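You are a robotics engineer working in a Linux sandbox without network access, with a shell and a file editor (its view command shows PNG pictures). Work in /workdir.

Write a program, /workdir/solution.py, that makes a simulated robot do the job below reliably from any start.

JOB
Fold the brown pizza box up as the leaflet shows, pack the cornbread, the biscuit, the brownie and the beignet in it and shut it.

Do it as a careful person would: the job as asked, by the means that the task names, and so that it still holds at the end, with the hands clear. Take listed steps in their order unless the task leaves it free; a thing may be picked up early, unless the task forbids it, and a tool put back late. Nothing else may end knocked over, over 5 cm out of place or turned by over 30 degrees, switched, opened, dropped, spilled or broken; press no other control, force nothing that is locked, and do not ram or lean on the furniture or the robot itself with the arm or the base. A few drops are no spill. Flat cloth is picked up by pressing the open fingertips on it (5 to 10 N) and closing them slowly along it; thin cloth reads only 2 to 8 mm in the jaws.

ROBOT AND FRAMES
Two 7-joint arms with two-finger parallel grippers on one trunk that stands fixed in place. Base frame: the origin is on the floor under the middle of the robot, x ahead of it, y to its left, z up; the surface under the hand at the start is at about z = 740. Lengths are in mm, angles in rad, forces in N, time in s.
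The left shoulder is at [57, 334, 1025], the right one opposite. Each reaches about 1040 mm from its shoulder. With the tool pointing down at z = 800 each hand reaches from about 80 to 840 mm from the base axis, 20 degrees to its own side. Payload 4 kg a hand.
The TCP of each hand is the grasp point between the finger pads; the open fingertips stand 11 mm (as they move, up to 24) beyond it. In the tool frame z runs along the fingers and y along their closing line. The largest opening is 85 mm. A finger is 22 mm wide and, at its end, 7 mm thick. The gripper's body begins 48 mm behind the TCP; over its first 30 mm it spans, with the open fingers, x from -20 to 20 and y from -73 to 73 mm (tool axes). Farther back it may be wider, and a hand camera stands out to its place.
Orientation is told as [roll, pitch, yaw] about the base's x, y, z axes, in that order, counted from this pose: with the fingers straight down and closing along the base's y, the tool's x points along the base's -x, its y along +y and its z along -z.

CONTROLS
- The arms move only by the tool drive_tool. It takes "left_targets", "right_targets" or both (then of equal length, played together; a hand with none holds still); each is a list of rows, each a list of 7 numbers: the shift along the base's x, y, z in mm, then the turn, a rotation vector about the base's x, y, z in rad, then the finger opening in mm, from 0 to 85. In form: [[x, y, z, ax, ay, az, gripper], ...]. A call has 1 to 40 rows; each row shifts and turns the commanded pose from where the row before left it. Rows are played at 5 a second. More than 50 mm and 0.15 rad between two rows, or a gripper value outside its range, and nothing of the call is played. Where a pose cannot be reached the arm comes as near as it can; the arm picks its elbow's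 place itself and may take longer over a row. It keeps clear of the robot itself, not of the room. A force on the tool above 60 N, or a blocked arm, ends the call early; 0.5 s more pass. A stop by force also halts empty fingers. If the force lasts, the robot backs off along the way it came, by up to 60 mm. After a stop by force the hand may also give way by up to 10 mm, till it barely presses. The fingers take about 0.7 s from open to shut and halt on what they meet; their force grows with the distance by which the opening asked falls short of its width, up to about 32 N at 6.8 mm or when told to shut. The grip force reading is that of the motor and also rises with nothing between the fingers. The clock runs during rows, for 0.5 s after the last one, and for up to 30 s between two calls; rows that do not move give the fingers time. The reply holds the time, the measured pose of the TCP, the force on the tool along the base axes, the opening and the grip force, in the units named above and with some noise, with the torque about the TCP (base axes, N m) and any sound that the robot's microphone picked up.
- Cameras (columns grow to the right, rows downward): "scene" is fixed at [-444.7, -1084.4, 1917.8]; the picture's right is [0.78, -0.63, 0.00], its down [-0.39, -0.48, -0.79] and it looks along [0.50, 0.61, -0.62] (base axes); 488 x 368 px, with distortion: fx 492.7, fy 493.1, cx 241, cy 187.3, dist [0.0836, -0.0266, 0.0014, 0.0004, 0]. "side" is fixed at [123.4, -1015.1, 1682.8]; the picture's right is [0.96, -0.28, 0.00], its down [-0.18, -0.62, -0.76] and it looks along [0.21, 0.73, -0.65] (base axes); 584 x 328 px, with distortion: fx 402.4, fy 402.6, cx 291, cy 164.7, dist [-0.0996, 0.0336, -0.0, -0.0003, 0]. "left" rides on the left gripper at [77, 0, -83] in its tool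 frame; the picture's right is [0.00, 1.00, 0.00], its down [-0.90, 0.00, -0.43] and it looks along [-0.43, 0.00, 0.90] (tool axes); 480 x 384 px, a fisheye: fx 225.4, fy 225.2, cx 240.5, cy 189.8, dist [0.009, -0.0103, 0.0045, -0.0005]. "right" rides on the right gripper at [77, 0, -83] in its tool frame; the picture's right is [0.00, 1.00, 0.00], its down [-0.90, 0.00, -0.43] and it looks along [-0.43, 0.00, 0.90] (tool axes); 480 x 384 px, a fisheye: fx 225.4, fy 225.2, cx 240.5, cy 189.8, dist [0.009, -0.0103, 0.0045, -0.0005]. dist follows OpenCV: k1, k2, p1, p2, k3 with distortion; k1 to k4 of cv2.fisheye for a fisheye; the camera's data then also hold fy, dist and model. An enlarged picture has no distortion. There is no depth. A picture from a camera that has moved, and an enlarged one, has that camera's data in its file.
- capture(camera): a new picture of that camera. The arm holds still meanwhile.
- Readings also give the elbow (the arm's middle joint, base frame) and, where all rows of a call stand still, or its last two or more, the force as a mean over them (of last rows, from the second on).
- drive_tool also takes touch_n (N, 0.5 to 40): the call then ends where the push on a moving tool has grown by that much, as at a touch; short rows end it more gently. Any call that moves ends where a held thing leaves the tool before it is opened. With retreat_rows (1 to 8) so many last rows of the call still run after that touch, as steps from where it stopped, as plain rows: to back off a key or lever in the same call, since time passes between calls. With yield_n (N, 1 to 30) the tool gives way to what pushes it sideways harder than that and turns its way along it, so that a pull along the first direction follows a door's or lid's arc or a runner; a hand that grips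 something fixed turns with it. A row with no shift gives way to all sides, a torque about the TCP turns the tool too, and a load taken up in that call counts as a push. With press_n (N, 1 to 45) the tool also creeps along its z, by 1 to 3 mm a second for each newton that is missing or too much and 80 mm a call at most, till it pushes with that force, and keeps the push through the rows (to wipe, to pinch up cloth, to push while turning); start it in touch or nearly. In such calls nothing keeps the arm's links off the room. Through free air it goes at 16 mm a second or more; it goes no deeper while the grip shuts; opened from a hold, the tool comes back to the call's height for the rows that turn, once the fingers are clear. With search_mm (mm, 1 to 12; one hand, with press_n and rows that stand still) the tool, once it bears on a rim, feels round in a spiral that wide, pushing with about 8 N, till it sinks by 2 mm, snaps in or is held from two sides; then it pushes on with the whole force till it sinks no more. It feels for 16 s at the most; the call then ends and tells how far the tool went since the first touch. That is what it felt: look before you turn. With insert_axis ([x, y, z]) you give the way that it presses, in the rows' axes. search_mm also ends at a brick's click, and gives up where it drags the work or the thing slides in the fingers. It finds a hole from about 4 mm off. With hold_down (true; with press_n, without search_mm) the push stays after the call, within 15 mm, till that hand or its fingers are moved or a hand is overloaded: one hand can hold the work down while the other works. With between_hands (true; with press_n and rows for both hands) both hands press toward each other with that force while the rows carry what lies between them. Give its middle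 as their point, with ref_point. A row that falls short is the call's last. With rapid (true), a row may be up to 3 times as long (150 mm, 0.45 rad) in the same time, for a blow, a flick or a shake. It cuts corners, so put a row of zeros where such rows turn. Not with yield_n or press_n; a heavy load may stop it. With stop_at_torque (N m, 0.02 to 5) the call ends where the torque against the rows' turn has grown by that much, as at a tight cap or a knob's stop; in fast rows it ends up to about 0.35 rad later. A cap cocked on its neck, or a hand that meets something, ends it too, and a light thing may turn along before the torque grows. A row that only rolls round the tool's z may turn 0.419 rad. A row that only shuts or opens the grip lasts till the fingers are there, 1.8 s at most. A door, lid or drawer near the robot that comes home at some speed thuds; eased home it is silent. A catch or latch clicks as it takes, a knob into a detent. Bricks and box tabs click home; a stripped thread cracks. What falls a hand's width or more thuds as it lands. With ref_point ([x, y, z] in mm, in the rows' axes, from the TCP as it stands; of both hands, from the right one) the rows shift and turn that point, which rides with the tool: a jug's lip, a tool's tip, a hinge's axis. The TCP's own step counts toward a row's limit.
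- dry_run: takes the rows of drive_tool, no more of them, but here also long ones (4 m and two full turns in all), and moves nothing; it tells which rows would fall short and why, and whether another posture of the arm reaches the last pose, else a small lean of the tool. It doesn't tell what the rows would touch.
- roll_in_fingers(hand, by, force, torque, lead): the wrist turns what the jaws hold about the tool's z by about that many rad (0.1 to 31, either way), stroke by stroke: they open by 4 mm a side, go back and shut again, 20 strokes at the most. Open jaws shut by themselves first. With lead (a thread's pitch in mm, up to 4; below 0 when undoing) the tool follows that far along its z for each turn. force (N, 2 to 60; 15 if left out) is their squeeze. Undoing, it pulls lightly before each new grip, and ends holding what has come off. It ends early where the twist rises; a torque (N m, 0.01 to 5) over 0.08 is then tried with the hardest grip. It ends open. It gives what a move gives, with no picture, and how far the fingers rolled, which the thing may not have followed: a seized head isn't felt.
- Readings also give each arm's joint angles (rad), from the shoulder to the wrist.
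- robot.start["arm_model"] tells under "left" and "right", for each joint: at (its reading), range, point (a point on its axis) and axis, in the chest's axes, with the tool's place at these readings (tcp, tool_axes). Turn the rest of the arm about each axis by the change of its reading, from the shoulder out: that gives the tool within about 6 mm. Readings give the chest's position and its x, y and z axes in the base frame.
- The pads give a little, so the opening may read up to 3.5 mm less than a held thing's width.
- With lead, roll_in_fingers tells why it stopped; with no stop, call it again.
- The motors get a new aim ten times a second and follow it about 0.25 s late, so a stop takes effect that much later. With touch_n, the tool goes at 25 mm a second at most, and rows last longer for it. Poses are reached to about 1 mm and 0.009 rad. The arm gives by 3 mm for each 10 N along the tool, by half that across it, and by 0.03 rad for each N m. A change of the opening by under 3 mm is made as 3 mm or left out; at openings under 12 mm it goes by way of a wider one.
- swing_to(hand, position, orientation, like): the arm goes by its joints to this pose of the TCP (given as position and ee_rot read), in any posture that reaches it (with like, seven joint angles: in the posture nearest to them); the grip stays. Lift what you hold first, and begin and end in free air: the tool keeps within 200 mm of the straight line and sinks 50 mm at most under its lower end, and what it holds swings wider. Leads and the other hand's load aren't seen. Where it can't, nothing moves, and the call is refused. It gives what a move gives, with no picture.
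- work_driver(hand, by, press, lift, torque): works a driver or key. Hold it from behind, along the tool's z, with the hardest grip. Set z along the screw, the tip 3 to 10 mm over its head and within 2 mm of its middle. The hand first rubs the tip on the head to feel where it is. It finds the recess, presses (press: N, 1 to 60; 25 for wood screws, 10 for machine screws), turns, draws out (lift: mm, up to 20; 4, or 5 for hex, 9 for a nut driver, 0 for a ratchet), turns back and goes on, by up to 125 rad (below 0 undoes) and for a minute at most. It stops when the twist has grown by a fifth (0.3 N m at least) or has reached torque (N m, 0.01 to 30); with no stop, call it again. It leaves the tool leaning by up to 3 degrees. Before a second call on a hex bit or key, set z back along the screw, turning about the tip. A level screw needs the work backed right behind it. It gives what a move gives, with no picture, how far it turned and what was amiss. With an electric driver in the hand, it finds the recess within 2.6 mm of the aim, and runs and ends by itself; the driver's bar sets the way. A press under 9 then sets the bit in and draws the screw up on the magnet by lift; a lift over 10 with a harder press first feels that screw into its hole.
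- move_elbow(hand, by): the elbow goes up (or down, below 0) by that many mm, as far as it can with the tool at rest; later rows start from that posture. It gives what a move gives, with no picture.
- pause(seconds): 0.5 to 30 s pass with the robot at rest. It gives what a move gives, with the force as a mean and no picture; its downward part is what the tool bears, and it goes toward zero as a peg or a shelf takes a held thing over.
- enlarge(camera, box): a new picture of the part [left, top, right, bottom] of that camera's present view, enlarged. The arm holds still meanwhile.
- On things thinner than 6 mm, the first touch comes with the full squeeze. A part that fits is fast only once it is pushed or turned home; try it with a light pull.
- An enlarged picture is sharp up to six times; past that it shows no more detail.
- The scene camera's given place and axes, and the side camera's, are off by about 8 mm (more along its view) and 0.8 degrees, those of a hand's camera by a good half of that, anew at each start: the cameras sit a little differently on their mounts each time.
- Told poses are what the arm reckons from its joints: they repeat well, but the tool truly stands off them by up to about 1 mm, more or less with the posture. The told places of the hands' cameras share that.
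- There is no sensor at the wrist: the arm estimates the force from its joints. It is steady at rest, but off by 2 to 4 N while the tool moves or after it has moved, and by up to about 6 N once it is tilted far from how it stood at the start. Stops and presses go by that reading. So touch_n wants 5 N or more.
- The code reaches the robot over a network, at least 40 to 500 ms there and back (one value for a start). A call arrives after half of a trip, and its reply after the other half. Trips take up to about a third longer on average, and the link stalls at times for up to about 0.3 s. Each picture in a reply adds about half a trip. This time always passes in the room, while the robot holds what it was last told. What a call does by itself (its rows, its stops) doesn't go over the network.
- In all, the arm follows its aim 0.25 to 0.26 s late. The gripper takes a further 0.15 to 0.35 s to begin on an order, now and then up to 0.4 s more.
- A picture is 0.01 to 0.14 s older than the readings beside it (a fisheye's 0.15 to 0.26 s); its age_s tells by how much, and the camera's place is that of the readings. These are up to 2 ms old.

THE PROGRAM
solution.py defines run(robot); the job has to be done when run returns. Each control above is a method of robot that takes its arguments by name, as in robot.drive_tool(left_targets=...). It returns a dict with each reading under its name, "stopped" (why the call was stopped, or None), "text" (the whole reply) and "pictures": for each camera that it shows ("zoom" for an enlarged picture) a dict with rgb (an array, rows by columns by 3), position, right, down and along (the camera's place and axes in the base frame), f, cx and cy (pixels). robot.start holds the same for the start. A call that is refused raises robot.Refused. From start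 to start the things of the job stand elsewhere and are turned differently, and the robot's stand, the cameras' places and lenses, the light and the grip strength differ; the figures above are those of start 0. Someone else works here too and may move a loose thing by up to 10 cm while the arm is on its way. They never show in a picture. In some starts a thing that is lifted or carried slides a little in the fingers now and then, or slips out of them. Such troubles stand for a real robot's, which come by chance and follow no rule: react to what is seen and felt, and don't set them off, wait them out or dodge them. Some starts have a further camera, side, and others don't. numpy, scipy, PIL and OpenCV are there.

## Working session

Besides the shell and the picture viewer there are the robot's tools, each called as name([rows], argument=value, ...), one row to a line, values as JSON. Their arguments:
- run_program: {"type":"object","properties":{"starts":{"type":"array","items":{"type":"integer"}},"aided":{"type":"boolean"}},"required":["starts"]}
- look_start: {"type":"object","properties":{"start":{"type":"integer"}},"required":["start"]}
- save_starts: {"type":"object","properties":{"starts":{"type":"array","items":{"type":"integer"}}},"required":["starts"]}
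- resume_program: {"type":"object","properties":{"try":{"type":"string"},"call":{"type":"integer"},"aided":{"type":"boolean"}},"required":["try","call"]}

Start 0 reads:
time: 0.0
left_position: [459.3, 290.4, 1076.1]
left_ee_rot: [-0.002, 0.0, -0.002]
left_ft_force: [0.0, 0.0, 0.0]
left_wrist_torque: [0.0, 0.0, 0.0]
left_gripper_width: 85.0
left_grasp_force: 0.1
left_joint angles: [-0.689, 0.436, -1.19, 1.489, 0.403, 1.489, 2.642]
left_elbow: [186.9, 447.1, 1409.0]
right_position: [457.4, -43.2, 972.3]
right_ee_rot: [0.0, 0.0, 0.0]
right_ft_force: [0.0, 0.0, 0.0]
right_wrist_torque: [0.0, 0.0, 0.0]
right_gripper_width: 85.0
right_grasp_force: 0.0
right_joint angles: [0.424, 0.513, -0.316, 1.445, 0.164, 1.21, 2.381]
right_elbow: [249.0, -251.1, 1392.1]
chest position: [0.1, 0.2, 1024.8]
chest axes: [[1.0, 0.0, 0.0], [0.0, 1.0, 0.0], [0.0, 0.0, 1.0]]
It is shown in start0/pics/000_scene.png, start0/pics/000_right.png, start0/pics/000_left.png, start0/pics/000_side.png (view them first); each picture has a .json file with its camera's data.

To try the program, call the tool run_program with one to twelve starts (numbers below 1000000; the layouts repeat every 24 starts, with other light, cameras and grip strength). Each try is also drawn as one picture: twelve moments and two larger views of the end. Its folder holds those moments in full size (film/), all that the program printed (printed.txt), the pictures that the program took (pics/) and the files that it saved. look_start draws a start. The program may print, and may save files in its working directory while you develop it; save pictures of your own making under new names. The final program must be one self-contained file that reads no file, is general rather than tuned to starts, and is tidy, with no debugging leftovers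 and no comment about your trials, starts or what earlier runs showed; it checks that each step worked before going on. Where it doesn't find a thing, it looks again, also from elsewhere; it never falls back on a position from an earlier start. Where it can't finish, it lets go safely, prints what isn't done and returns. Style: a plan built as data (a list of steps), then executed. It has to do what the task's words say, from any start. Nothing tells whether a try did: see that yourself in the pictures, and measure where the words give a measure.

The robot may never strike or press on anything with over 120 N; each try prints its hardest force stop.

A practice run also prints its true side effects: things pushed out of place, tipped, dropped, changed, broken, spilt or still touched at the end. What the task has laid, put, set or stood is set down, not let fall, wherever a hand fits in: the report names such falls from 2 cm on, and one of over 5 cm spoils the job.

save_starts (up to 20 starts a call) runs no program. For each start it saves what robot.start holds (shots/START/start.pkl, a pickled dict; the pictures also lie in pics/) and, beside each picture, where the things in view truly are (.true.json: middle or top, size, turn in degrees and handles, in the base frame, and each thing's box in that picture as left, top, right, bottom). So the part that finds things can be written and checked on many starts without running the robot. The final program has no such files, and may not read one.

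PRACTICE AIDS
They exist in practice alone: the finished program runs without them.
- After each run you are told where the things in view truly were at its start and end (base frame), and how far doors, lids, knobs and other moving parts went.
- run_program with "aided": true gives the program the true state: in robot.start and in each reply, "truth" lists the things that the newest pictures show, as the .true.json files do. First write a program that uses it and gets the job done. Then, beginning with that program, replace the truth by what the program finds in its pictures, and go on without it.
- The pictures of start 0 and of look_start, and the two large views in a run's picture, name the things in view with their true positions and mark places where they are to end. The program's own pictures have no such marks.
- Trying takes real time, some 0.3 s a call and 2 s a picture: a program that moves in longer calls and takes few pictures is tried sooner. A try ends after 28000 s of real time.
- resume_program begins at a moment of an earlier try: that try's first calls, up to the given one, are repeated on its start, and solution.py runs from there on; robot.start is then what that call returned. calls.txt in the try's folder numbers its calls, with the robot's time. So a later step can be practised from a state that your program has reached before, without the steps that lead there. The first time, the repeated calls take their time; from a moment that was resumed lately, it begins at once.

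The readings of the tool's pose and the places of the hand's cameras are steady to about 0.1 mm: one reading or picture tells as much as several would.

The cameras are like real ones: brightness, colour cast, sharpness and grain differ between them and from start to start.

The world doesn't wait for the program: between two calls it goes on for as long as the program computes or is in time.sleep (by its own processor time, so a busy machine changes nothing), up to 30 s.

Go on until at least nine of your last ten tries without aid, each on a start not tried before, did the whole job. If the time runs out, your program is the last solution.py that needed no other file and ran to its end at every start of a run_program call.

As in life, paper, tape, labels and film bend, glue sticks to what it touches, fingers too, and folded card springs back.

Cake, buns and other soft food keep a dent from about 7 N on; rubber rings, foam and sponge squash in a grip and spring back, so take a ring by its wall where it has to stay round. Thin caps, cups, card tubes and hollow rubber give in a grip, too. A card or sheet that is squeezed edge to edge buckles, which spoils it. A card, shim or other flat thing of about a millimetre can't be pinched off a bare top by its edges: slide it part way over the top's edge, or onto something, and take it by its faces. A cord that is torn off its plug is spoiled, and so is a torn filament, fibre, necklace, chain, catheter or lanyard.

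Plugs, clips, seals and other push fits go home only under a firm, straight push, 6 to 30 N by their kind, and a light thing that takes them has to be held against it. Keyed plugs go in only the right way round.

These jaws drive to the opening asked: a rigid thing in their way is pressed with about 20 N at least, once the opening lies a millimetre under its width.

```bash
cd /workdir; ls -laR . | head -50; cat start0/pics/*.json; nproc; free -g; python3 -V; pip list 2>/dev/null
```

```text
.:
total 16
drwxr-xr-x  4 agent agent 4096 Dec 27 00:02 .
drwxr-xr-x 22 root  root  4096 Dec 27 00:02 ..
drwxr-xr-x  2 agent agent 4096 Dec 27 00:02 pics
drwxr-xr-x  3 agent agent 4096 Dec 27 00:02 start0

./pics:
total 8
drwxr-xr-x 2 agent agent 4096 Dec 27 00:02 .
drwxr-xr-x 4 agent agent 4096 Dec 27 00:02 ..

./start0:
total 12
drwxr-xr-x 3 agent agent 4096 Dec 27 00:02 .
drwxr-xr-x 4 agent agent 4096 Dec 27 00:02 ..
drwxr-xr-x 2 agent agent 4096 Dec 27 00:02 pics

./start0/pics:
total 1060
drwxr-xr-x 2 agent agent   4096 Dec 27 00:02 .
drwxr-xr-x 3 agent agent   4096 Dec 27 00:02 ..
-rw-r--r-- 1 agent agent    266 Jan  1  1970 000_left.json
-rw-r--r-- 1 agent agent 273596 Jan  1  1970 000_left.png
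-rw-r--r-- 1 agent agent    270 Jan  1  1970 000_right.json
-rw-r--r-- 1 agent agent 280206 Jan  1  1970 000_right.png
-rw-r--r-- 1 agent agent    276 Jan  1  1970 000_scene.json
-rw-r--r-- 1 agent agent 243299 Jan  1  1970 000_scene.png
-rw-r--r-- 1 agent agent    272 Jan  1  1970 000_side.json
-rw-r--r-- 1 agent agent 255467 Jan  1  1970 000_side.png
{"position": [382.9, 290.6, 1160.1], "right": [0.002, 1.0, -0.0013], "down": [0.9028, -0.0012, 0.43], "along": [0.43, -0.0021, -0.9028], "f": 225.4, "cx": 240.5, "cy": 189.8, "fy": 225.2, "dist": [0.009, -0.0103, 0.0045, -0.0005], "model": "fisheye", "age_s": 0.166}{"position": [381.1, -43.8, 1055.4], "right": [0.0008, 1.0, -0.0002], "down": [0.9036, -0.0007, 0.4284], "along": [0.4284, -0.0006, -0.9036], "f": 225.4, "cx": 240.5, "cy": 189.8, "fy": 225.2, "dist": [0.009, -0.0103, 0.0045, -0.0005], "model": "fisheye", "age_s": 0.18}{"position": [-444.7, -1084.4, 1917.8], "right": [0.776, -0.6307, 0.0], "down": [-0.3906, -0.4806, -0.7851], "along": [0.4952, 0.6093, -0.6193], "f": 492.7, "cx": 241.0, "cy": 187.3, "fy": 493.1, "dist": [0.0836, -0.0266, 0.0014, 0.0004, 0], "model": "radial", "age_s": 0.131}{"position": [123.4, -1015.1, 1682.8], "right": [0.9595, -0.2818, 0.0], "down": [-0.1821, -0.62, -0.7632], "along": [0.215, 0.7323, -0.6462], "f": 402.4, "cx": 291.0, "cy": 164.7, "fy": 402.6, "dist": [-0.0996, 0.0336, -0.0, -0.0003, 0], "model": "radial", "age_s": 0.135}2
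               total        used        free      shared  buff/cache   available
Mem:               3           0           3           0           0           3
Swap:              0           0           0
Python 3.13.15
```

View /workdir/start0/pics/000_scene.png

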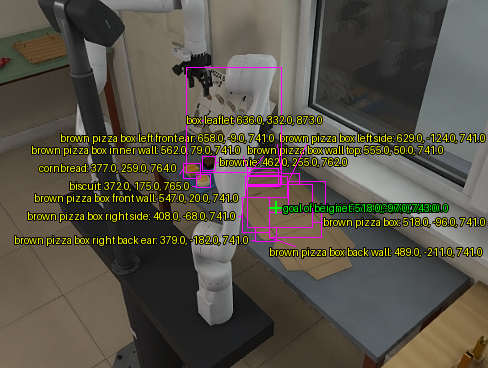

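View /workdir/start0/pics/000_right.png

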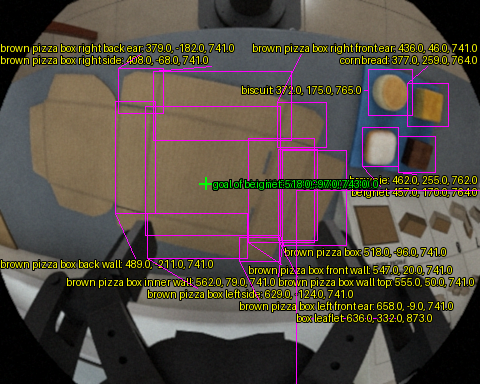

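View /workdir/start0/pics/000_left.png

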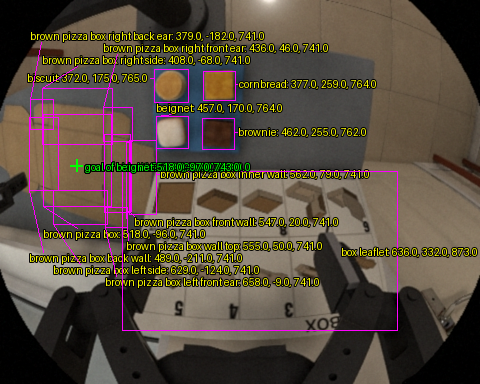

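View /workdir/start0/pics/000_side.png

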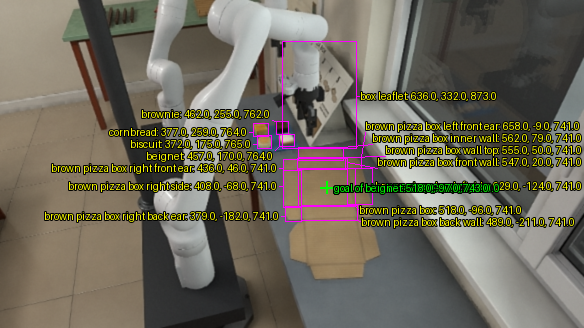

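save_starts(starts=[0,1,2,3,4,5,6,7,8,9,10,11,12,13,14,15,16,17,18,19])

```text
shots/0: start.pkl, pics/000_scene.true.json, pics/000_right.true.json, pics/000_left.true.json, pics/000_side.true.json
shots/1: start.pkl, pics/000_scene.true.json, pics/000_right.true.json, pics/000_left.true.json, pics/000_side.true.json
shots/2: start.pkl, pics/000_scene.true.json, pics/000_right.true.json, pics/000_left.true.json, pics/000_side.true.json
shots/3: start.pkl, pics/000_scene.true.json, pics/000_right.true.json, pics/000_left.true.json, pics/000_side.true.json
shots/4: start.pkl, pics/000_scene.true.json, pics/000_right.true.json, pics/000_left.true.json, pics/000_side.true.json
shots/5: start.pkl, pics/000_scene.true.json, pics/000_right.true.json, pics/000_left.true.json, pics/000_side.true.json
shots/6: start.pkl, pics/000_scene.true.json, pics/000_right.true.json, pics/000_left.true.json, pics/000_side.true.json
shots/7: start.pkl, pics/000_scene.true.json, pics/000_right.true.json, pics/000_left.true.json, pics/000_side.true.json
shots/8: start.pkl, pics/000_scene.true.json, pics/000_right.true.json, pics/000_left.true.json, pics/000_side.true.json
shots/9: start.pkl, pics/000_scene.true.json, pics/000_right.true.json, pics/000_left.true.json, pics/000_side.true.json
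shots/10: start.pkl, pics/000_scene.true.json, pics/000_right.true.json, pics/000_left.true.json, pics/000_side.true.json
shots/11: start.pkl, pics/000_scene.true.json, pics/000_right.true.json, pics/000_left.true.json, pics/000_side.true.json
shots/12: start.pkl, pics/000_scene.true.json, pics/000_right.true.json, pics/000_left.true.json, pics/000_side.true.json
shots/13: start.pkl, pics/000_scene.true.json, pics/000_right.true.json, pics/000_left.true.json, pics/000_side.true.json
shots/14: start.pkl, pics/000_scene.true.json, pics/000_right.true.json, pics/000_left.true.json, pics/000_side.true.json
shots/15: start.pkl, pics/000_scene.true.json, pics/000_right.true.json, pics/000_left.true.json, pics/000_side.true.json
shots/16: start.pkl, pics/000_scene.true.json, pics/000_right.true.json, pics/000_left.true.json, pics/000_side.true.json
shots/17: start.pkl, pics/000_scene.true.json, pics/000_right.true.json, pics/000_left.true.json, pics/000_side.true.json
shots/18: start.pkl, pics/000_scene.true.json, pics/000_right.true.json, pics/000_left.true.json, pics/000_side.true.json
shots/19: start.pkl, pics/000_scene.true.json, pics/000_right.true.json, pics/000_left.true.json, pics/000_side.true.json
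```

save_starts(starts=[20,21,22,23])

```text
shots/20: start.pkl, pics/000_scene.true.json, pics/000_right.true.json, pics/000_left.true.json, pics/000_side.true.json
shots/21: start.pkl, pics/000_scene.true.json, pics/000_right.true.json, pics/000_left.true.json, pics/000_side.true.json
shots/22: start.pkl, pics/000_scene.true.json, pics/000_right.true.json, pics/000_left.true.json, pics/000_side.true.json
shots/23: start.pkl, pics/000_scene.true.json, pics/000_right.true.json, pics/000_left.true.json, pics/000_side.true.json
```

```bash
cd /workdir; ls shots/0 shots/0/pics; cat shots/0/pics/000_right.true.json; echo; python3 -c "
import pickle
d=pickle.load(open('shots/0/start.pkl','rb'))
for k,v in d.items():
    if k=='pictures':
        for c,p in v.items(): print(c,{a:(b if a!='rgb' else b.shape) for a,b in p.items()})
    else: print(k,v)
"; python3 -c "import cv2,scipy,numpy;print(cv2.__version__,scipy.__version__,numpy.__version__)"; python3 -c "import matplotlib"; python3 -c "import mujoco"
```

```text
shots/0:
pics
start.pkl

shots/0/pics:
000_left.json
000_left.png
000_left.true.json
000_right.json
000_right.png
000_right.true.json
000_scene.json
000_scene.png
000_scene.true.json
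000_side.json
000_side.png
000_side.true.json
{"time_s": 0.0, "things": [{"name": "brown pizza box", "centre": [518.0, -96.0, 741.0], "size": [173.0, 183.0, 3.0], "yaw": 166.0, "tilt": 0, "foot_top_z": [740.0, 743.0], "box": [145, 106, 280, 235]}, {"name": "cornbread", "centre": [377.0, 259.0, 764.0], "size": [48.0, 48.0, 28.0], "yaw": -89.0, "tilt": 0, "foot_top_z": [750.0, 778.0], "box": [407, 83, 448, 126]}, {"name": "brown pizza box inside", "top": [518.0, -97.0, 743.0], "size": [146.0, 146.0], "yaw": 166.0}, {"name": "biscuit", "centre": [372.0, 175.0, 765.0], "size": [53.0, 53.0, 31.0], "yaw": -93.0, "tilt": 0, "foot_top_z": [750.0, 781.0], "box": [368, 69, 412, 115]}, {"name": "brownie", "centre": [462.0, 255.0, 762.0], "size": [50.0, 46.0, 24.0], "yaw": -96.0, "tilt": 0, "foot_top_z": [750.0, 774.0], "box": [398, 136, 435, 172]}, {"name": "beignet", "centre": [457.0, 170.0, 764.0], "size": [54.0, 54.0, 29.0], "yaw": -86.0, "tilt": 0, "foot_top_z": [750.0, 779.0], "box": [362, 127, 398, 166]}, {"name": "brown pizza box right side", "centre": [408.0, -68.0, 741.0], "moves": "turns", "axis": [0.24, 0.97, 0.0], "pivot": [434.0, -75.0, 741.0], "now": -0.0, "shut_open": [90.0, 0.0], "box": [153, 71, 291, 140]}, {"name": "brown pizza box right front ear", "centre": [436.0, 46.0, 741.0], "handles": [[446.0, 67.0, 741.0]], "moves": "turns", "axis": [0.97, -0.24, 0.0], "pivot": [429.0, 18.0, 741.0], "now": -0.0, "shut_open": [90.0, 0.0], "box": [277, 102, 326, 147]}, {"name": "brown pizza box front wall", "centre": [547.0, 20.0, 741.0], "moves": "turns", "axis": [0.97, -0.24, 0.0], "pivot": [541.0, -7.0, 741.0], "now": -0.0, "shut_open": [90.0, 0.0], "box": [248, 138, 314, 242]}, {"name": "brown pizza box wall top", "centre": [555.0, 50.0, 741.0], "moves": "turns", "axis":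 [0.97, -0.24, 0.0], "pivot": [554.0, 47.0, 741.0], "now": -0.0, "shut_open": [90.0, 0.0], "box": [278, 149, 317, 240]}, {"name": "brown pizza box right back ear", "centre": [379.0, -182.0, 741.0], "handles": [[378.0, -205.0, 741.0]], "moves": "turns", "axis": [-0.97, 0.24, 0.0], "pivot": [385.0, -153.0, 741.0], "now": 0.0, "shut_open": [90.0, 0.0], "box": [118, 68, 163, 113]}, {"name": "brown pizza box inner wall", "centre": [562.0, 79.0, 741.0], "handles": [[567.0, 98.0, 741.0]], "moves": "turns", "axis": [0.97, -0.24, 0.0], "pivot": [556.0, 53.0, 741.0], "now": -0.0, "shut_open": [90.0, 0.0], "box": [282, 150, 346, 245]}, {"name": "brown pizza box back wall", "centre": [489.0, -211.0, 741.0], "moves": "turns", "axis": [-0.97, 0.24, 0.0], "pivot": [496.0, -184.0, 741.0], "now": -0.0, "shut_open": [90.0, 0.0], "box": [115, 101, 155, 213]}, {"name": "brown pizza box left side", "centre": [629.0, -124.0, 741.0], "moves": "turns", "axis": [-0.24, -0.97, 0.0], "pivot": [602.0, -117.0, 741.0], "now": -0.0, "shut_open": [90.0, 0.0], "box": [147, 213, 247, 258]}, {"name": "brown pizza box left front ear", "centre": [658.0, -9.0, 741.0], "handles": [[653.0, 15.0, 741.0]], "moves": "turns", "axis": [0.97, -0.24, 0.0], "pivot": [651.0, -38.0, 741.0], "now": -0.0, "shut_open": [90.0, 0.0], "box": [239, 237, 279, 261]}, {"name": "box leaflet", "centre": [636.0, 332.0, 873.0], "size": [420.0, 193.0, 265.0], "yaw": -91.0, "tilt": 0, "foot_top_z": [740.0, 1005.0], "box": [296, 190, 497, 405]}]}
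stopped None
text time: 0.0
left_position: [459.3, 290.4, 1076.1]
left_ee_rot: [-0.002, 0.0, -0.002]
left_ft_force: [0.0, 0.0, 0.0]
left_wrist_torque: [0.0, 0.0, 0.0]
left_gripper_width: 85.0
left_grasp_force: 0.1
left_joint angles: [-0.689, 0.436, -1.19, 1.489, 0.403, 1.489, 2.642]
left_elbow: [186.9, 447.1, 1409.0]
right_position: [457.4, -43.2, 972.3]
right_ee_rot: [0.0, 0.0, 0.0]
right_ft_force: [0.0, 0.0, 0.0]
right_wrist_torque: [0.0, 0.0, 0.0]
right_gripper_width: 85.0
right_grasp_force: 0.0
right_joint angles: [0.424, 0.513, -0.316, 1.445, 0.164, 1.21, 2.381]
right_elbow: [249.0, -251.1, 1392.1]
chest position: [0.1, 0.2, 1024.8]
chest axes: [[1.0, 0.0, 0.0], [0.0, 1.0, 0.0], [0.0, 0.0, 1.0]]
time 0.0
left_position [459.3, 290.4, 1076.1]
left_ee_rot [-0.002, 0.0, -0.002]
left_ft_force [0.0, 0.0, 0.0]
left_wrist_torque [0.0, 0.0, 0.0]
left_gripper_width 85.0
left_grasp_force 0.1
left_joint angles [-0.689, 0.436, -1.19, 1.489, 0.403, 1.489, 2.642]
left_elbow [186.9, 447.1, 1409.0]
right_position [457.4, -43.2, 972.3]
right_ee_rot [0.0, 0.0, 0.0]
right_ft_force [0.0, 0.0, 0.0]
right_wrist_torque [0.0, 0.0, 0.0]
right_gripper_width 85.0
right_grasp_force 0.0
right_joint angles [0.424, 0.513, -0.316, 1.445, 0.164, 1.21, 2.381]
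right_elbow [249.0, -251.1, 1392.1]
chest position [0.1, 0.2, 1024.8]
chest axes [[1.0, 0.0, 0.0], [0.0, 1.0, 0.0], [0.0, 0.0, 1.0]]
scene {'position': array([ -444.7, -1084.4,  1917.8]), 'right': array([ 0.776 , -0.6307,  0.    ]), 'down': array([-0.3906, -0.4806, -0.7851]), 'along': array([ 0.4952,  0.6093, -0.6193]), 'f': 492.7, 'cx': 241.0, 'cy': 187.3, 'fy': 493.1, 'dist': array([ 0.0836, -0.0266,  0.0014,  0.0004,  0.    ]), 'model': 'radial', 'age_s': 0.131, 'rgb': (368, 488, 3)}
right {'position': array([ 381.1,  -43.8, 1055.4]), 'right': array([ 8.e-04,  1.e+00, -2.e-04]), 'down': array([ 9.036e-01, -7.000e-04,  4.284e-01]), 'along': array([ 4.284e-01, -6.000e-04, -9.036e-01]), 'f': 225.4, 'cx': 240.5, 'cy': 189.8, 'fy': 225.2, 'dist': array([ 0.009 , -0.0103,  0.0045, -0.0005]), 'model': 'fisheye', 'age_s': 0.18, 'rgb': (384, 480, 3)}
left {'position': array([ 382.9,  290.6, 1160.1]), 'right': array([ 0.002 ,  1.    , -0.0013]), 'down': array([ 0.9028, -0.0012,  0.43  ]), 'along': array([ 0.43  , -0.0021, -0.9028]), 'f': 225.4, 'cx': 240.5, 'cy': 189.8, 'fy': 225.2, 'dist': array([ 0.009 , -0.0103,  0.0045, -0.0005]), 'model': 'fisheye', 'age_s': 0.166, 'rgb': (384, 480, 3)}
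side {'position': array([  123.4, -1015.1,  1682.8]), 'right': array([ 0.9595, -0.2818,  0.    ]), 'down': array([-0.1821, -0.62  , -0.7632]), 'along': array([ 0.215 ,  0.7323, -0.6462]), 'f': 402.4, 'cx': 291.0, 'cy': 164.7, 'fy': 402.6, 'dist': array([-0.0996,  0.0336, -0.    , -0.0003,  0.    ]), 'model': 'radial', 'age_s': 0.135, 'rgb': (328, 584, 3)}
arm_model {'left': {'at': [-0.68941, 0.43598, -1.19084, 1.48789, 0.40352, 1.48824, 2.6419], 'range': [[-3.05433, 3.05433], [-2.19911, 2.19911], [-3.05433, 3.05433], [0.03491, 2.53073], [-3.05433, 3.05433], [-2.04204, 2.04204], [-3.05433, 3.05433]], 'point': [[60.0, 330.0, -128.4], [56.6, 334.1, 0.0], [121.1, 395.6, 190.7], [187.0, 446.8, 383.9], [366.6, 341.8, 369.5], [459.1, 291.0, 360.9], [459.1, 290.6, 193.5]], 'axis': [[0.0, 0.0, -1.0], [-0.6361, 0.7716, 0.0], [0.3258, 0.2686, 0.9065], [0.4135, 0.8217, -0.3921], [0.8742, -0.4787, -0.0811], [0.4802, 0.8772, -0.0008], [0.0008, -0.0013, -1.0]], 'slides': [False, False, False, False, False, False, False], 'tcp': [459.3, 290.4, 51.4], 'tool_axes': [[-1.0, 0.0012, -0.0008], [0.0012, 1.0, -0.0013], [0.0008, -0.0013, -1.0]]}, 'right': {'at': [0.42429, 0.5133, -0.31608, 1.44566, 0.16336, 1.20899, 2.38115], 'range': [[-3.05433, 3.05433], [-2.19911, 2.19911], [-3.05433, 3.05433], [0.03491, 2.53073], [-3.05433, 3.05433], [-2.04204, 2.04204], [-3.05433, 3.05433]], 'point': [[60.0, -330.0, -128.4], [62.2, -334.9, 0.0], [159.0, -298.2, 183.3], [249.1, -250.9, 367.5], [386.2, -111.7, 294.6], [457.9, -43.3, 257.1], [457.7, -43.2, 89.6]], 'axis': [[0.0, 0.0, 1.0], [-0.4116, 0.9114, 0.0], [-0.4475, -0.2021, -0.8711], [-0.638, 0.7548, 0.1526], [-0.6776, -0.6444, 0.3544], [-0.689, 0.7247, 0.0005], [0.0007, 0.0, 1.0]], 'slides': [False, False, False, False, False, False, False], 'tcp': [457.5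, -43.2, -52.4], 'tool_axes': [[-1.0, 0.0003, 0.0007], [0.0003, 1.0, 0.0], [-0.0007, 0.0, -1.0]]}}
4.12.0 1.16.1 2.3.5Traceback (most recent call last):
  File "<string>", line 1, in <module>
    import matplotlib
ModuleNotFoundError: No module named 'matplotlib'
```

```bash
cd /workdir; mkdir -p work; cat > work/summ.py <<'E'
import json,glob,pickle,numpy as np
for s in range(24):
    d=pickle.load(open(f'shots/{s}/start.pkl','rb'))
    T={}
    for f in glob.glob(f'shots/{s}/pics/*.true.json'):
        for t in json.load(open(f))['things']: T[t['name']]=t
    print('---',s,list(d['pictures']),d['left_position'],d['right_position'],d['chest position'])
    for n,t in T.items():
        if 'size' in t: print('    ',n,t.get('centre',t.get('top')),t['size'],t['yaw'],t.get('foot_top_z'))
E
python3 work/summ.py
```

```text
--- 0 ['scene', 'right', 'left', 'side'] [459.3, 290.4, 1076.1] [457.4, -43.2, 972.3] [0.1, 0.2, 1024.8]
     brown pizza box [518.0, -96.0, 741.0] [173.0, 183.0, 3.0] 166.0 [740.0, 743.0]
     cornbread [377.0, 259.0, 764.0] [48.0, 48.0, 28.0] -89.0 [750.0, 778.0]
     brown pizza box inside [518.0, -97.0, 743.0] [146.0, 146.0] 166.0 None
     biscuit [372.0, 175.0, 765.0] [53.0, 53.0, 31.0] -93.0 [750.0, 781.0]
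     brownie [462.0, 255.0, 762.0] [50.0, 46.0, 24.0] -96.0 [750.0, 774.0]
     beignet [457.0, 170.0, 764.0] [54.0, 54.0, 29.0] -86.0 [750.0, 779.0]
     box leaflet [636.0, 332.0, 873.0] [420.0, 193.0, 265.0] -91.0 [740.0, 1005.0]
--- 1 ['scene', 'right', 'left', 'side'] [450.2, 88.5, 1028.7] [490.0, -235.0, 1067.0] [-0.0, -0.1, 1025.0]
     brown pizza box [494.0, -295.0, 741.0] [173.0, 183.0, 3.0] 151.0 [740.0, 743.0]
     cornbread [327.0, 97.0, 764.0] [48.0, 48.0, 28.0] -77.0 [750.0, 778.0]
     brown pizza box inside [493.0, -296.0, 743.0] [146.0, 146.0] 151.0 None
     biscuit [340.0, 13.0, 765.0] [53.0, 53.0, 31.0] -81.0 [750.0, 781.0]
     brownie [411.0, 110.0, 762.0] [50.0, 46.0, 24.0] -84.0 [750.0, 774.0]
     beignet [424.0, 26.0, 764.0] [54.0, 54.0, 29.0] -74.0 [750.0, 779.0]
     box leaflet [591.0, 148.0, 873.0] [420.0, 193.0, 265.0] -91.0 [740.0, 1005.0]
     blue serving board [376.0, 61.0, 745.0] [165.0, 165.0, 10.0] -81.0 [740.0, 750.0]
--- 2 ['scene', 'right', 'left', 'side'] [502.3, 208.3, 1031.5] [497.1, -219.5, 973.3] [-0.1, 0.1, 1024.7]
     brown pizza box [432.0, -233.0, 741.0] [173.0, 183.0, 3.0] 174.0 [740.0, 743.0]
     cornbread [380.0, 136.0, 764.0] [48.0, 48.0, 28.0] 111.0 [750.0, 778.0]
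     brown pizza box inside [432.0, -235.0, 743.0] [146.0, 146.0] 174.0 None
     biscuit [356.0, 218.0, 765.0] [53.0, 53.0, 31.0] 107.0 [750.0, 781.0]
     brownie [298.0, 112.0, 762.0] [50.0, 46.0, 24.0] 104.0 [750.0, 774.0]
     beignet [274.0, 194.0, 764.0] [54.0, 54.0, 29.0] 114.0 [750.0, 779.0]
     box leaflet [539.0, 235.0, 873.0] [420.0, 193.0, 265.0] -90.0 [740.0, 1005.0]
--- 3 ['scene', 'right', 'left', 'side'] [462.7, 284.9, 1029.1] [528.3, -127.2, 995.6] [-0.0, 0.0, 1024.8]
     brown pizza box [474.0, -191.0, 741.0] [173.0, 183.0, 3.0] 176.0 [740.0, 743.0]
     cornbread [322.0, 203.0, 764.0] [48.0, 48.0, 28.0] -86.0 [750.0, 778.0]
     brown pizza box inside [474.0, -193.0, 743.0] [146.0, 146.0] 176.0 None
     biscuit [323.0, 118.0, 765.0] [53.0, 53.0, 31.0] -90.0 [750.0, 781.0]
     brownie [407.0, 204.0, 762.0] [50.0, 46.0, 24.0] -93.0 [750.0, 774.0]
     beignet [408.0, 119.0, 764.0] [54.0, 54.0, 29.0] -83.0 [750.0, 779.0]
     box leaflet [584.0, 280.0, 873.0] [420.0, 193.0, 265.0] -92.0 [740.0, 1005.0]
--- 4 ['scene', 'right', 'left', 'side'] [420.1, 186.3, 1078.6] [521.3, -152.2, 1012.5] [0.2, 0.1, 1024.6]
     brown pizza box [319.0, -231.0, 741.0] [173.0, 183.0, 3.0] 179.0 [740.0, 743.0]
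     cornbread [354.0, 118.0, 764.0] [48.0, 48.0, 28.0] 80.0 [750.0, 778.0]
     brown pizza box inside [319.0, -233.0, 743.0] [146.0, 146.0] 179.0 None
     biscuit [375.0, 200.0, 765.0] [53.0, 53.0, 31.0] 76.0 [750.0, 781.0]
     brownie [272.0, 139.0, 762.0] [50.0, 46.0, 24.0] 73.0 [750.0, 774.0]
     beignet [293.0, 221.0, 764.0] [54.0, 54.0, 29.0] 83.0 [750.0, 779.0]
     box leaflet [539.0, 185.0, 873.0] [420.0, 193.0, 265.0] -90.0 [740.0, 1005.0]
     blue serving board [324.0, 170.0, 745.0] [165.0, 165.0, 10.0] 76.0 [740.0, 750.0]
--- 5 ['scene', 'right', 'left', 'side'] [520.5, 383.2, 1055.0] [524.6, -140.5, 985.0] [-0.1, -0.0, 1024.8]
     brown pizza box [343.0, -198.0, 741.0] [173.0, 183.0, 3.0] -163.0 [740.0, 743.0]
     cornbread [369.0, 254.0, 764.0] [48.0, 48.0, 28.0] 174.0 [750.0, 778.0]
     brown pizza box inside [343.0, -199.0, 743.0] [146.0, 146.0] -163.0 None
     biscuit [285.0, 268.0, 765.0] [53.0, 53.0, 31.0] 170.0 [750.0, 781.0]
     brownie [355.0, 170.0, 762.0] [50.0, 46.0, 24.0] 167.0 [750.0, 774.0]
     beignet [271.0, 184.0, 764.0] [54.0, 54.0, 29.0] 177.0 [750.0, 779.0]
     box leaflet [539.0, 235.0, 873.0] [420.0, 193.0, 265.0] -90.0 [740.0, 1005.0]
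--- 6 ['scene', 'right', 'left', 'side'] [516.7, 168.6, 1015.7] [507.2, -195.2, 1034.6] [-0.0, -0.1, 1024.7]
     brown pizza box [524.0, -257.0, 741.0] [173.0, 183.0, 3.0] 177.0 [740.0, 743.0]
     cornbread [418.0, 132.0, 764.0] [48.0, 48.0, 28.0] 87.0 [750.0, 778.0]
     brown pizza box inside [524.0, -259.0, 743.0] [146.0, 146.0] 177.0 None
     biscuit [428.0, 216.0, 765.0] [53.0, 53.0, 31.0] 83.0 [750.0, 781.0]
     brownie [334.0, 141.0, 762.0] [50.0, 46.0, 24.0] 80.0 [750.0, 774.0]
     beignet [344.0, 226.0, 764.0] [54.0, 54.0, 29.0] 90.0 [750.0, 779.0]
     box leaflet [589.0, 185.0, 873.0] [420.0, 193.0, 265.0] -90.0 [740.0, 1005.0]
     blue serving board [381.0, 179.0, 745.0] [165.0, 165.0, 10.0] 83.0 [740.0, 750.0]
--- 7 ['scene', 'right', 'left', 'side'] [439.8, 319.2, 1059.7] [375.1, -32.1, 1036.8] [-0.2, -0.0, 1024.8]
     brown pizza box [384.0, -175.0, 741.0] [173.0, 183.0, 3.0] -153.0 [740.0, 743.0]
     cornbread [282.0, 273.0, 764.0] [48.0, 48.0, 28.0] -88.0 [750.0, 778.0]
     brown pizza box inside [384.0, -176.0, 743.0] [146.0, 146.0] -153.0 None
     biscuit [280.0, 188.0, 765.0] [53.0, 53.0, 31.0] -92.0 [750.0, 781.0]
     brownie [367.0, 270.0, 762.0] [50.0, 46.0, 24.0] -95.0 [750.0, 774.0]
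     beignet [365.0, 185.0, 764.0] [54.0, 54.0, 29.0] -85.0 [750.0, 779.0]
     box leaflet [533.0, 293.0, 873.0] [420.0, 193.0, 265.0] -88.0 [740.0, 1005.0]
     blue serving board [323.0, 229.0, 745.0] [165.0, 165.0, 10.0] -92.0 [740.0, 750.0]
--- 8 ['scene', 'right', 'left', 'side'] [535.6, 325.4, 999.5] [522.4, -149.4, 980.7] [0.2, -0.1, 1024.8]
     brown pizza box [495.0, -123.0, 741.0] [173.0, 183.0, 3.0] 170.0 [740.0, 743.0]
     cornbread [338.0, 275.0, 764.0] [48.0, 48.0, 28.0] -94.0 [750.0, 778.0]
     brown pizza box inside [494.0, -125.0, 743.0] [146.0, 146.0] 170.0 None
     biscuit [326.0, 191.0, 765.0] [53.0, 53.0, 31.0] -98.0 [750.0, 781.0]
     brownie [422.0, 263.0, 762.0] [50.0, 46.0, 24.0] -101.0 [750.0, 774.0]
     beignet [410.0, 179.0, 764.0] [54.0, 54.0, 29.0] -91.0 [750.0, 779.0]
     box leaflet [589.0, 335.0, 873.0] [420.0, 193.0, 265.0] -90.0 [740.0, 1005.0]
--- 9 ['scene', 'right', 'left', 'side'] [421.8, 185.4, 1080.9] [425.3, -174.2, 1073.7] [-0.0, 0.2, 1024.7]
     brown pizza box [463.0, -234.0, 741.0] [173.0, 183.0, 3.0] 155.0 [740.0, 743.0]
     cornbread [398.0, 188.0, 764.0] [48.0, 48.0, 28.0] -89.0 [750.0, 778.0]
     brown pizza box inside [462.0, -235.0, 743.0] [146.0, 146.0] 155.0 None
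     biscuit [394.0, 104.0, 765.0] [53.0, 53.0, 31.0] -93.0 [750.0, 781.0]
     brownie [483.0, 184.0, 762.0] [50.0, 46.0, 24.0] -96.0 [750.0, 774.0]
     beignet [479.0, 99.0, 764.0] [54.0, 54.0, 29.0] -86.0 [750.0, 779.0]
     blue serving board [438.0, 144.0, 745.0] [165.0, 165.0, 10.0] -93.0 [740.0, 750.0]
     box leaflet [639.0, 285.0, 873.0] [420.0, 193.0, 265.0] -90.0 [740.0, 1005.0]
--- 10 ['scene', 'right', 'left', 'side'] [493.3, 228.1, 1015.4] [511.0, -184.7, 1047.9] [-0.0, -0.1, 1024.8]
     brown pizza box [445.0, -264.0, 741.0] [173.0, 183.0, 3.0] 178.0 [740.0, 743.0]
     cornbread [370.0, 222.0, 764.0] [48.0, 48.0, 28.0] -91.0 [750.0, 778.0]
     brown pizza box inside [445.0, -265.0, 743.0] [146.0, 146.0] 178.0 None
     biscuit [363.0, 137.0, 765.0] [53.0, 53.0, 31.0] -95.0 [750.0, 781.0]
     brownie [455.0, 215.0, 762.0] [50.0, 46.0, 24.0] -98.0 [750.0, 774.0]
     beignet [448.0, 130.0, 764.0] [54.0, 54.0, 29.0] -88.0 [750.0, 779.0]
     box leaflet [624.0, 192.0, 873.0] [420.0, 193.0, 265.0] -92.0 [740.0, 1005.0]
     blue serving board [409.0, 176.0, 745.0] [165.0, 165.0, 10.0] -95.0 [740.0, 750.0]
--- 11 ['scene', 'right', 'left', 'side'] [497.8, 295.7, 999.0] [510.3, -187.4, 1010.6] [-0.1, -0.0, 1024.7]
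     brown pizza box [538.0, -241.0, 741.0] [173.0, 183.0, 3.0] -166.0 [740.0, 743.0]
     cornbread [512.0, 128.0, 764.0] [48.0, 48.0, 28.0] 93.0 [750.0, 778.0]
     brown pizza box inside [538.0, -242.0, 743.0] [146.0, 146.0] -166.0 None
     biscuit [513.0, 213.0, 765.0] [53.0, 53.0, 31.0] 89.0 [750.0, 781.0]
     brownie [427.0, 130.0, 762.0] [50.0, 46.0, 24.0] 86.0 [750.0, 774.0]
     beignet [428.0, 215.0, 764.0] [54.0, 54.0, 29.0] 96.0 [750.0, 779.0]
     box leaflet [677.0, 169.0, 873.0] [420.0, 193.0, 265.0] -87.0 [740.0, 1005.0]
     blue serving board [470.0, 171.0, 745.0] [165.0, 165.0, 10.0] 89.0 [740.0, 750.0]
--- 12 ['scene', 'right', 'left', 'side'] [507.1, 196.5, 979.7] [435.1, -148.4, 1060.4] [-0.1, 0.0, 1024.9]
     brown pizza box [496.0, -210.0, 741.0] [173.0, 183.0, 3.0] 154.0 [740.0, 743.0]
     cornbread [472.0, 212.0, 764.0] [48.0, 48.0, 28.0] 170.0 [750.0, 778.0]
     brown pizza box inside [495.0, -211.0, 743.0] [146.0, 146.0] 154.0 None
     biscuit [390.0, 232.0, 765.0] [53.0, 53.0, 31.0] 166.0 [750.0, 781.0]
     brownie [452.0, 129.0, 762.0] [50.0, 46.0, 24.0] 163.0 [750.0, 774.0]
     beignet [369.0, 150.0, 764.0] [54.0, 54.0, 29.0] 173.0 [750.0, 779.0]
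     box leaflet [639.0, 235.0, 873.0] [420.0, 193.0, 265.0] -90.0 [740.0, 1005.0]
     blue serving board [421.0, 181.0, 745.0] [165.0, 165.0, 10.0] 166.0 [740.0, 750.0]
--- 13 ['scene', 'right', 'left', 'side'] [495.6, 223.6, 1004.7] [494.7, -225.7, 1058.8] [-0.1, -0.0, 1025.0]
     brown pizza box [453.0, -252.0, 741.0] [173.0, 183.0, 3.0] 175.0 [740.0, 743.0]
     cornbread [318.0, 201.0, 764.0] [48.0, 48.0, 28.0] -72.0 [750.0, 778.0]
     brown pizza box inside [453.0, -254.0, 743.0] [146.0, 146.0] 175.0 None
     biscuit [339.0, 119.0, 765.0] [53.0, 53.0, 31.0] -76.0 [750.0, 781.0]
     brownie [400.0, 222.0, 762.0] [50.0, 46.0, 24.0] -79.0 [750.0, 774.0]
     beignet [421.0, 140.0, 764.0] [54.0, 54.0, 29.0] -69.0 [750.0, 779.0]
     box leaflet [590.0, 238.0, 873.0] [420.0, 193.0, 265.0] -89.0 [740.0, 1005.0]
     blue serving board [369.0, 171.0, 745.0] [165.0, 165.0, 10.0] -76.0 [740.0, 750.0]
--- 14 ['scene', 'right', 'left', 'side'] [536.4, 316.5, 999.2] [532.1, -111.6, 1014.9] [0.1, 0.1, 1024.7]
     brown pizza box [450.0, -93.0, 741.0] [173.0, 183.0, 3.0] -154.0 [740.0, 743.0]
     cornbread [399.0, 171.0, 764.0] [48.0, 48.0, 28.0] 90.0 [750.0, 778.0]
     brown pizza box inside [451.0, -94.0, 743.0] [146.0, 146.0] -154.0 None
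     biscuit [405.0, 256.0, 765.0] [53.0, 53.0, 31.0] 86.0 [750.0, 781.0]
     brownie [314.0, 177.0, 762.0] [50.0, 46.0, 24.0] 83.0 [750.0, 774.0]
     beignet [321.0, 262.0, 764.0] [54.0, 54.0, 29.0] 93.0 [750.0, 779.0]
     box leaflet [581.0, 333.0, 873.0] [420.0, 193.0, 265.0] -94.0 [740.0, 1005.0]
     blue serving board [360.0, 217.0, 745.0] [165.0, 165.0, 10.0] 86.0 [740.0, 750.0]
--- 15 ['scene', 'right', 'left', 'side'] [454.8, 69.2, 1063.3] [474.9, -264.3, 1013.6] [0.0, 0.1, 1024.9]
     brown pizza box [353.0, -334.0, 741.0] [173.0, 183.0, 3.0] -175.0 [740.0, 743.0]
     cornbread [350.0, 34.0, 764.0] [48.0, 48.0, 28.0] 79.0 [750.0, 778.0]
     brown pizza box inside [354.0, -336.0, 743.0] [146.0, 146.0] -175.0 None
     biscuit [373.0, 116.0, 765.0] [53.0, 53.0, 31.0] 75.0 [750.0, 781.0]
     brownie [268.0, 57.0, 762.0] [50.0, 46.0, 24.0] 72.0 [750.0, 774.0]
     beignet [291.0, 139.0, 764.0] [54.0, 54.0, 29.0] 82.0 [750.0, 779.0]
     box leaflet [539.0, 135.0, 873.0] [420.0, 193.0, 265.0] -90.0 [740.0, 1005.0]
     blue serving board [321.0, 86.0, 745.0] [165.0, 165.0, 10.0] 75.0 [740.0, 750.0]
--- 16 ['scene', 'right', 'left', 'side'] [567.7, 408.4, 1012.7] [529.6, -120.5, 1002.6] [-0.0, 0.2, 1024.7]
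     brown pizza box [403.0, -255.0, 741.0] [173.0, 183.0, 3.0] 174.0 [740.0, 743.0]
     cornbread [378.0, 295.0, 764.0] [48.0, 48.0, 28.0] -175.0 [750.0, 778.0]
     brown pizza box inside [403.0, -257.0, 743.0] [146.0, 146.0] 174.0 None
     biscuit [293.0, 294.0, 765.0] [53.0, 53.0, 31.0] -179.0 [750.0, 781.0]
     brownie [379.0, 210.0, 762.0] [50.0, 46.0, 24.0] 178.0 [750.0, 774.0]
     beignet [294.0, 209.0, 764.0] [54.0, 54.0, 29.0] -172.0 [750.0, 779.0]
     box leaflet [539.0, 235.0, 873.0] [420.0, 193.0, 265.0] -90.0 [740.0, 1005.0]
--- 17 ['scene', 'right', 'left', 'side'] [449.4, 305.3, 1056.7] [445.6, -114.9, 1044.1] [0.1, -0.1, 1024.9]
     brown pizza box [509.0, -154.0, 741.0] [173.0, 183.0, 3.0] 161.0 [740.0, 743.0]
     cornbread [466.0, 164.0, 764.0] [48.0, 48.0, 28.0] 94.0 [750.0, 778.0]
     brown pizza box inside [508.0, -156.0, 743.0] [146.0, 146.0] 161.0 None
     biscuit [466.0, 249.0, 765.0] [53.0, 53.0, 31.0] 90.0 [750.0, 781.0]
     brownie [381.0, 164.0, 762.0] [50.0, 46.0, 24.0] 87.0 [750.0, 774.0]
     beignet [381.0, 249.0, 764.0] [54.0, 54.0, 29.0] 97.0 [750.0, 779.0]
     box leaflet [632.0, 291.0, 873.0] [420.0, 193.0, 265.0] -87.0 [740.0, 1005.0]
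     blue serving board [424.0, 206.0, 745.0] [165.0, 165.0, 10.0] 90.0 [740.0, 750.0]
--- 18 ['scene', 'right', 'left', 'side'] [487.9, 239.4, 1066.9] [516.9, -165.6, 983.9] [0.2, -0.0, 1025.0]
     brown pizza box [471.0, -170.0, 741.0] [173.0, 183.0, 3.0] 157.0 [740.0, 743.0]
     cornbread [328.0, 187.0, 764.0] [48.0, 48.0, 28.0] -78.0 [750.0, 778.0]
     brown pizza box inside [470.0, -171.0, 743.0] [146.0, 146.0] 157.0 None
     biscuit [341.0, 103.0, 765.0] [53.0, 53.0, 31.0] -82.0 [750.0, 781.0]
     brownie [412.0, 199.0, 762.0] [50.0, 46.0, 24.0] -85.0 [750.0, 774.0]
     beignet [425.0, 115.0, 764.0] [54.0, 54.0, 29.0] -75.0 [750.0, 779.0]
     box leaflet [588.0, 288.0, 873.0] [420.0, 193.0, 265.0] -92.0 [740.0, 1005.0]
--- 19 ['scene', 'right', 'left', 'side'] [516.1, 170.3, 994.9] [419.1, -189.2, 1081.6] [0.0, 0.1, 1024.7]
     brown pizza box [455.0, -216.0, 741.0] [173.0, 183.0, 3.0] 177.0 [740.0, 743.0]
     cornbread [335.0, 167.0, 764.0] [48.0, 48.0, 28.0] -82.0 [750.0, 778.0]
     brown pizza box inside [455.0, -218.0, 743.0] [146.0, 146.0] 177.0 None
     biscuit [341.0, 82.0, 765.0] [53.0, 53.0, 31.0] -86.0 [750.0, 781.0]
     brownie [420.0, 173.0, 762.0] [50.0, 46.0, 24.0] -89.0 [750.0, 774.0]
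     beignet [426.0, 88.0, 764.0] [54.0, 54.0, 29.0] -79.0 [750.0, 779.0]
     box leaflet [587.0, 237.0, 873.0] [420.0, 193.0, 265.0] -91.0 [740.0, 1005.0]
     blue serving board [380.0, 127.0, 745.0] [165.0, 165.0, 10.0] -86.0 [740.0, 750.0]
--- 20 ['scene', 'right', 'left', 'side'] [471.2, 271.0, 1017.9] [518.6, -161.3, 1025.8] [-0.0, -0.1, 1024.7]
     brown pizza box [418.0, -133.0, 741.0] [173.0, 183.0, 3.0] -173.0 [740.0, 743.0]
     cornbread [337.0, 265.0, 764.0] [48.0, 48.0, 28.0] -85.0 [750.0, 778.0]
     brown pizza box inside [418.0, -135.0, 743.0] [146.0, 146.0] -173.0 None
     biscuit [339.0, 180.0, 765.0] [53.0, 53.0, 31.0] -89.0 [750.0, 781.0]
     brownie [422.0, 267.0, 762.0] [50.0, 46.0, 24.0] -92.0 [750.0, 774.0]
     beignet [424.0, 182.0, 764.0] [54.0, 54.0, 29.0] -82.0 [750.0, 779.0]
     box leaflet [593.0, 334.0, 873.0] [420.0, 193.0, 265.0] -90.0 [740.0, 1005.0]
     blue serving board [381.0, 223.0, 745.0] [165.0, 165.0, 10.0] -89.0 [740.0, 750.0]
--- 21 ['scene', 'right', 'left', 'side'] [554.1, 293.1, 975.0] [490.7, -233.9, 1061.8] [0.0, -0.2, 1024.7]
     brown pizza box [425.0, -194.0, 741.0] [173.0, 183.0, 3.0] -151.0 [740.0, 743.0]
     cornbread [333.0, 211.0, 764.0] [48.0, 48.0, 28.0] -81.0 [750.0, 778.0]
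     brown pizza box inside [426.0, -196.0, 743.0] [146.0, 146.0] -151.0 None
     biscuit [340.0, 126.0, 765.0] [53.0, 53.0, 31.0] -85.0 [750.0, 781.0]
     brownie [418.0, 218.0, 762.0] [50.0, 46.0, 24.0] -88.0 [750.0, 774.0]
     beignet [425.0, 133.0, 764.0] [54.0, 54.0, 29.0] -78.0 [750.0, 779.0]
     box leaflet [589.0, 285.0, 873.0] [420.0, 193.0, 265.0] -90.0 [740.0, 1005.0]
     blue serving board [379.0, 172.0, 745.0] [165.0, 165.0, 10.0] -85.0 [740.0, 750.0]
--- 22 ['scene', 'right', 'left', 'side'] [483.7, 247.9, 1072.2] [528.2, -125.1, 1015.2] [-0.1, 0.0, 1025.0]
     brown pizza box [432.0, -214.0, 741.0] [173.0, 183.0, 3.0] 150.0 [740.0, 743.0]
     cornbread [321.0, 197.0, 764.0] [48.0, 48.0, 28.0] -78.0 [750.0, 778.0]
     brown pizza box inside [431.0, -215.0, 743.0] [146.0, 146.0] 150.0 None
     biscuit [332.0, 113.0, 765.0] [53.0, 53.0, 31.0] -82.0 [750.0, 781.0]
     brownie [405.0, 208.0, 762.0] [50.0, 46.0, 24.0] -85.0 [750.0, 774.0]
     beignet [417.0, 124.0, 764.0] [54.0, 54.0, 29.0] -75.0 [750.0, 779.0]
     box leaflet [588.0, 229.0, 873.0] [420.0, 193.0, 265.0] -90.0 [740.0, 1005.0]
     blue serving board [369.0, 161.0, 745.0] [165.0, 165.0, 10.0] -82.0 [740.0, 750.0]
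--- 23 ['scene', 'right', 'left', 'side'] [435.0, 419.3, 1049.3] [376.7, -3.2, 1065.6] [-0.2, -0.0, 1024.8]
     brown pizza box [411.0, -116.0, 741.0] [173.0, 183.0, 3.0] -178.0 [740.0, 743.0]
     cornbread [354.0, 299.0, 764.0] [48.0, 48.0, 28.0] -171.0 [750.0, 778.0]
     brown pizza box inside [411.0, -117.0, 743.0] [146.0, 146.0] -178.0 None
     biscuit [270.0, 291.0, 765.0] [53.0, 53.0, 31.0] -175.0 [750.0, 781.0]
     brownie [362.0, 214.0, 762.0] [50.0, 46.0, 24.0] -178.0 [750.0, 774.0]
     beignet [278.0, 206.0, 764.0] [54.0, 54.0, 29.0] -168.0 [750.0, 779.0]
     box leaflet [542.0, 334.0, 873.0] [420.0, 193.0, 265.0] -90.0 [740.0, 1005.0]
     blue serving board [316.0, 252.0, 745.0] [165.0, 165.0, 10.0] -175.0 [740.0, 750.0]
```

```bash
cd /workdir; python3 -c "
import cv2,numpy as np
for cam in ['scene','right','left']:
  for h in range(2):
    ims=[]
    for s in range(h*12,h*12+12):
        im=cv2.imread(f'shots/{s}/pics/000_{cam}.png'); im=cv2.resize(im,(480,376)); cv2.putText(im,str(s),(5,25),0,1,(0,255,255),2); ims.append(im)
    cv2.imwrite(f'work/m_{cam}{h}.png',np.vstack([np.hstack(ims[i*4:i*4+4]) for i in range(3)]))
"
```

```text
(no output)
```

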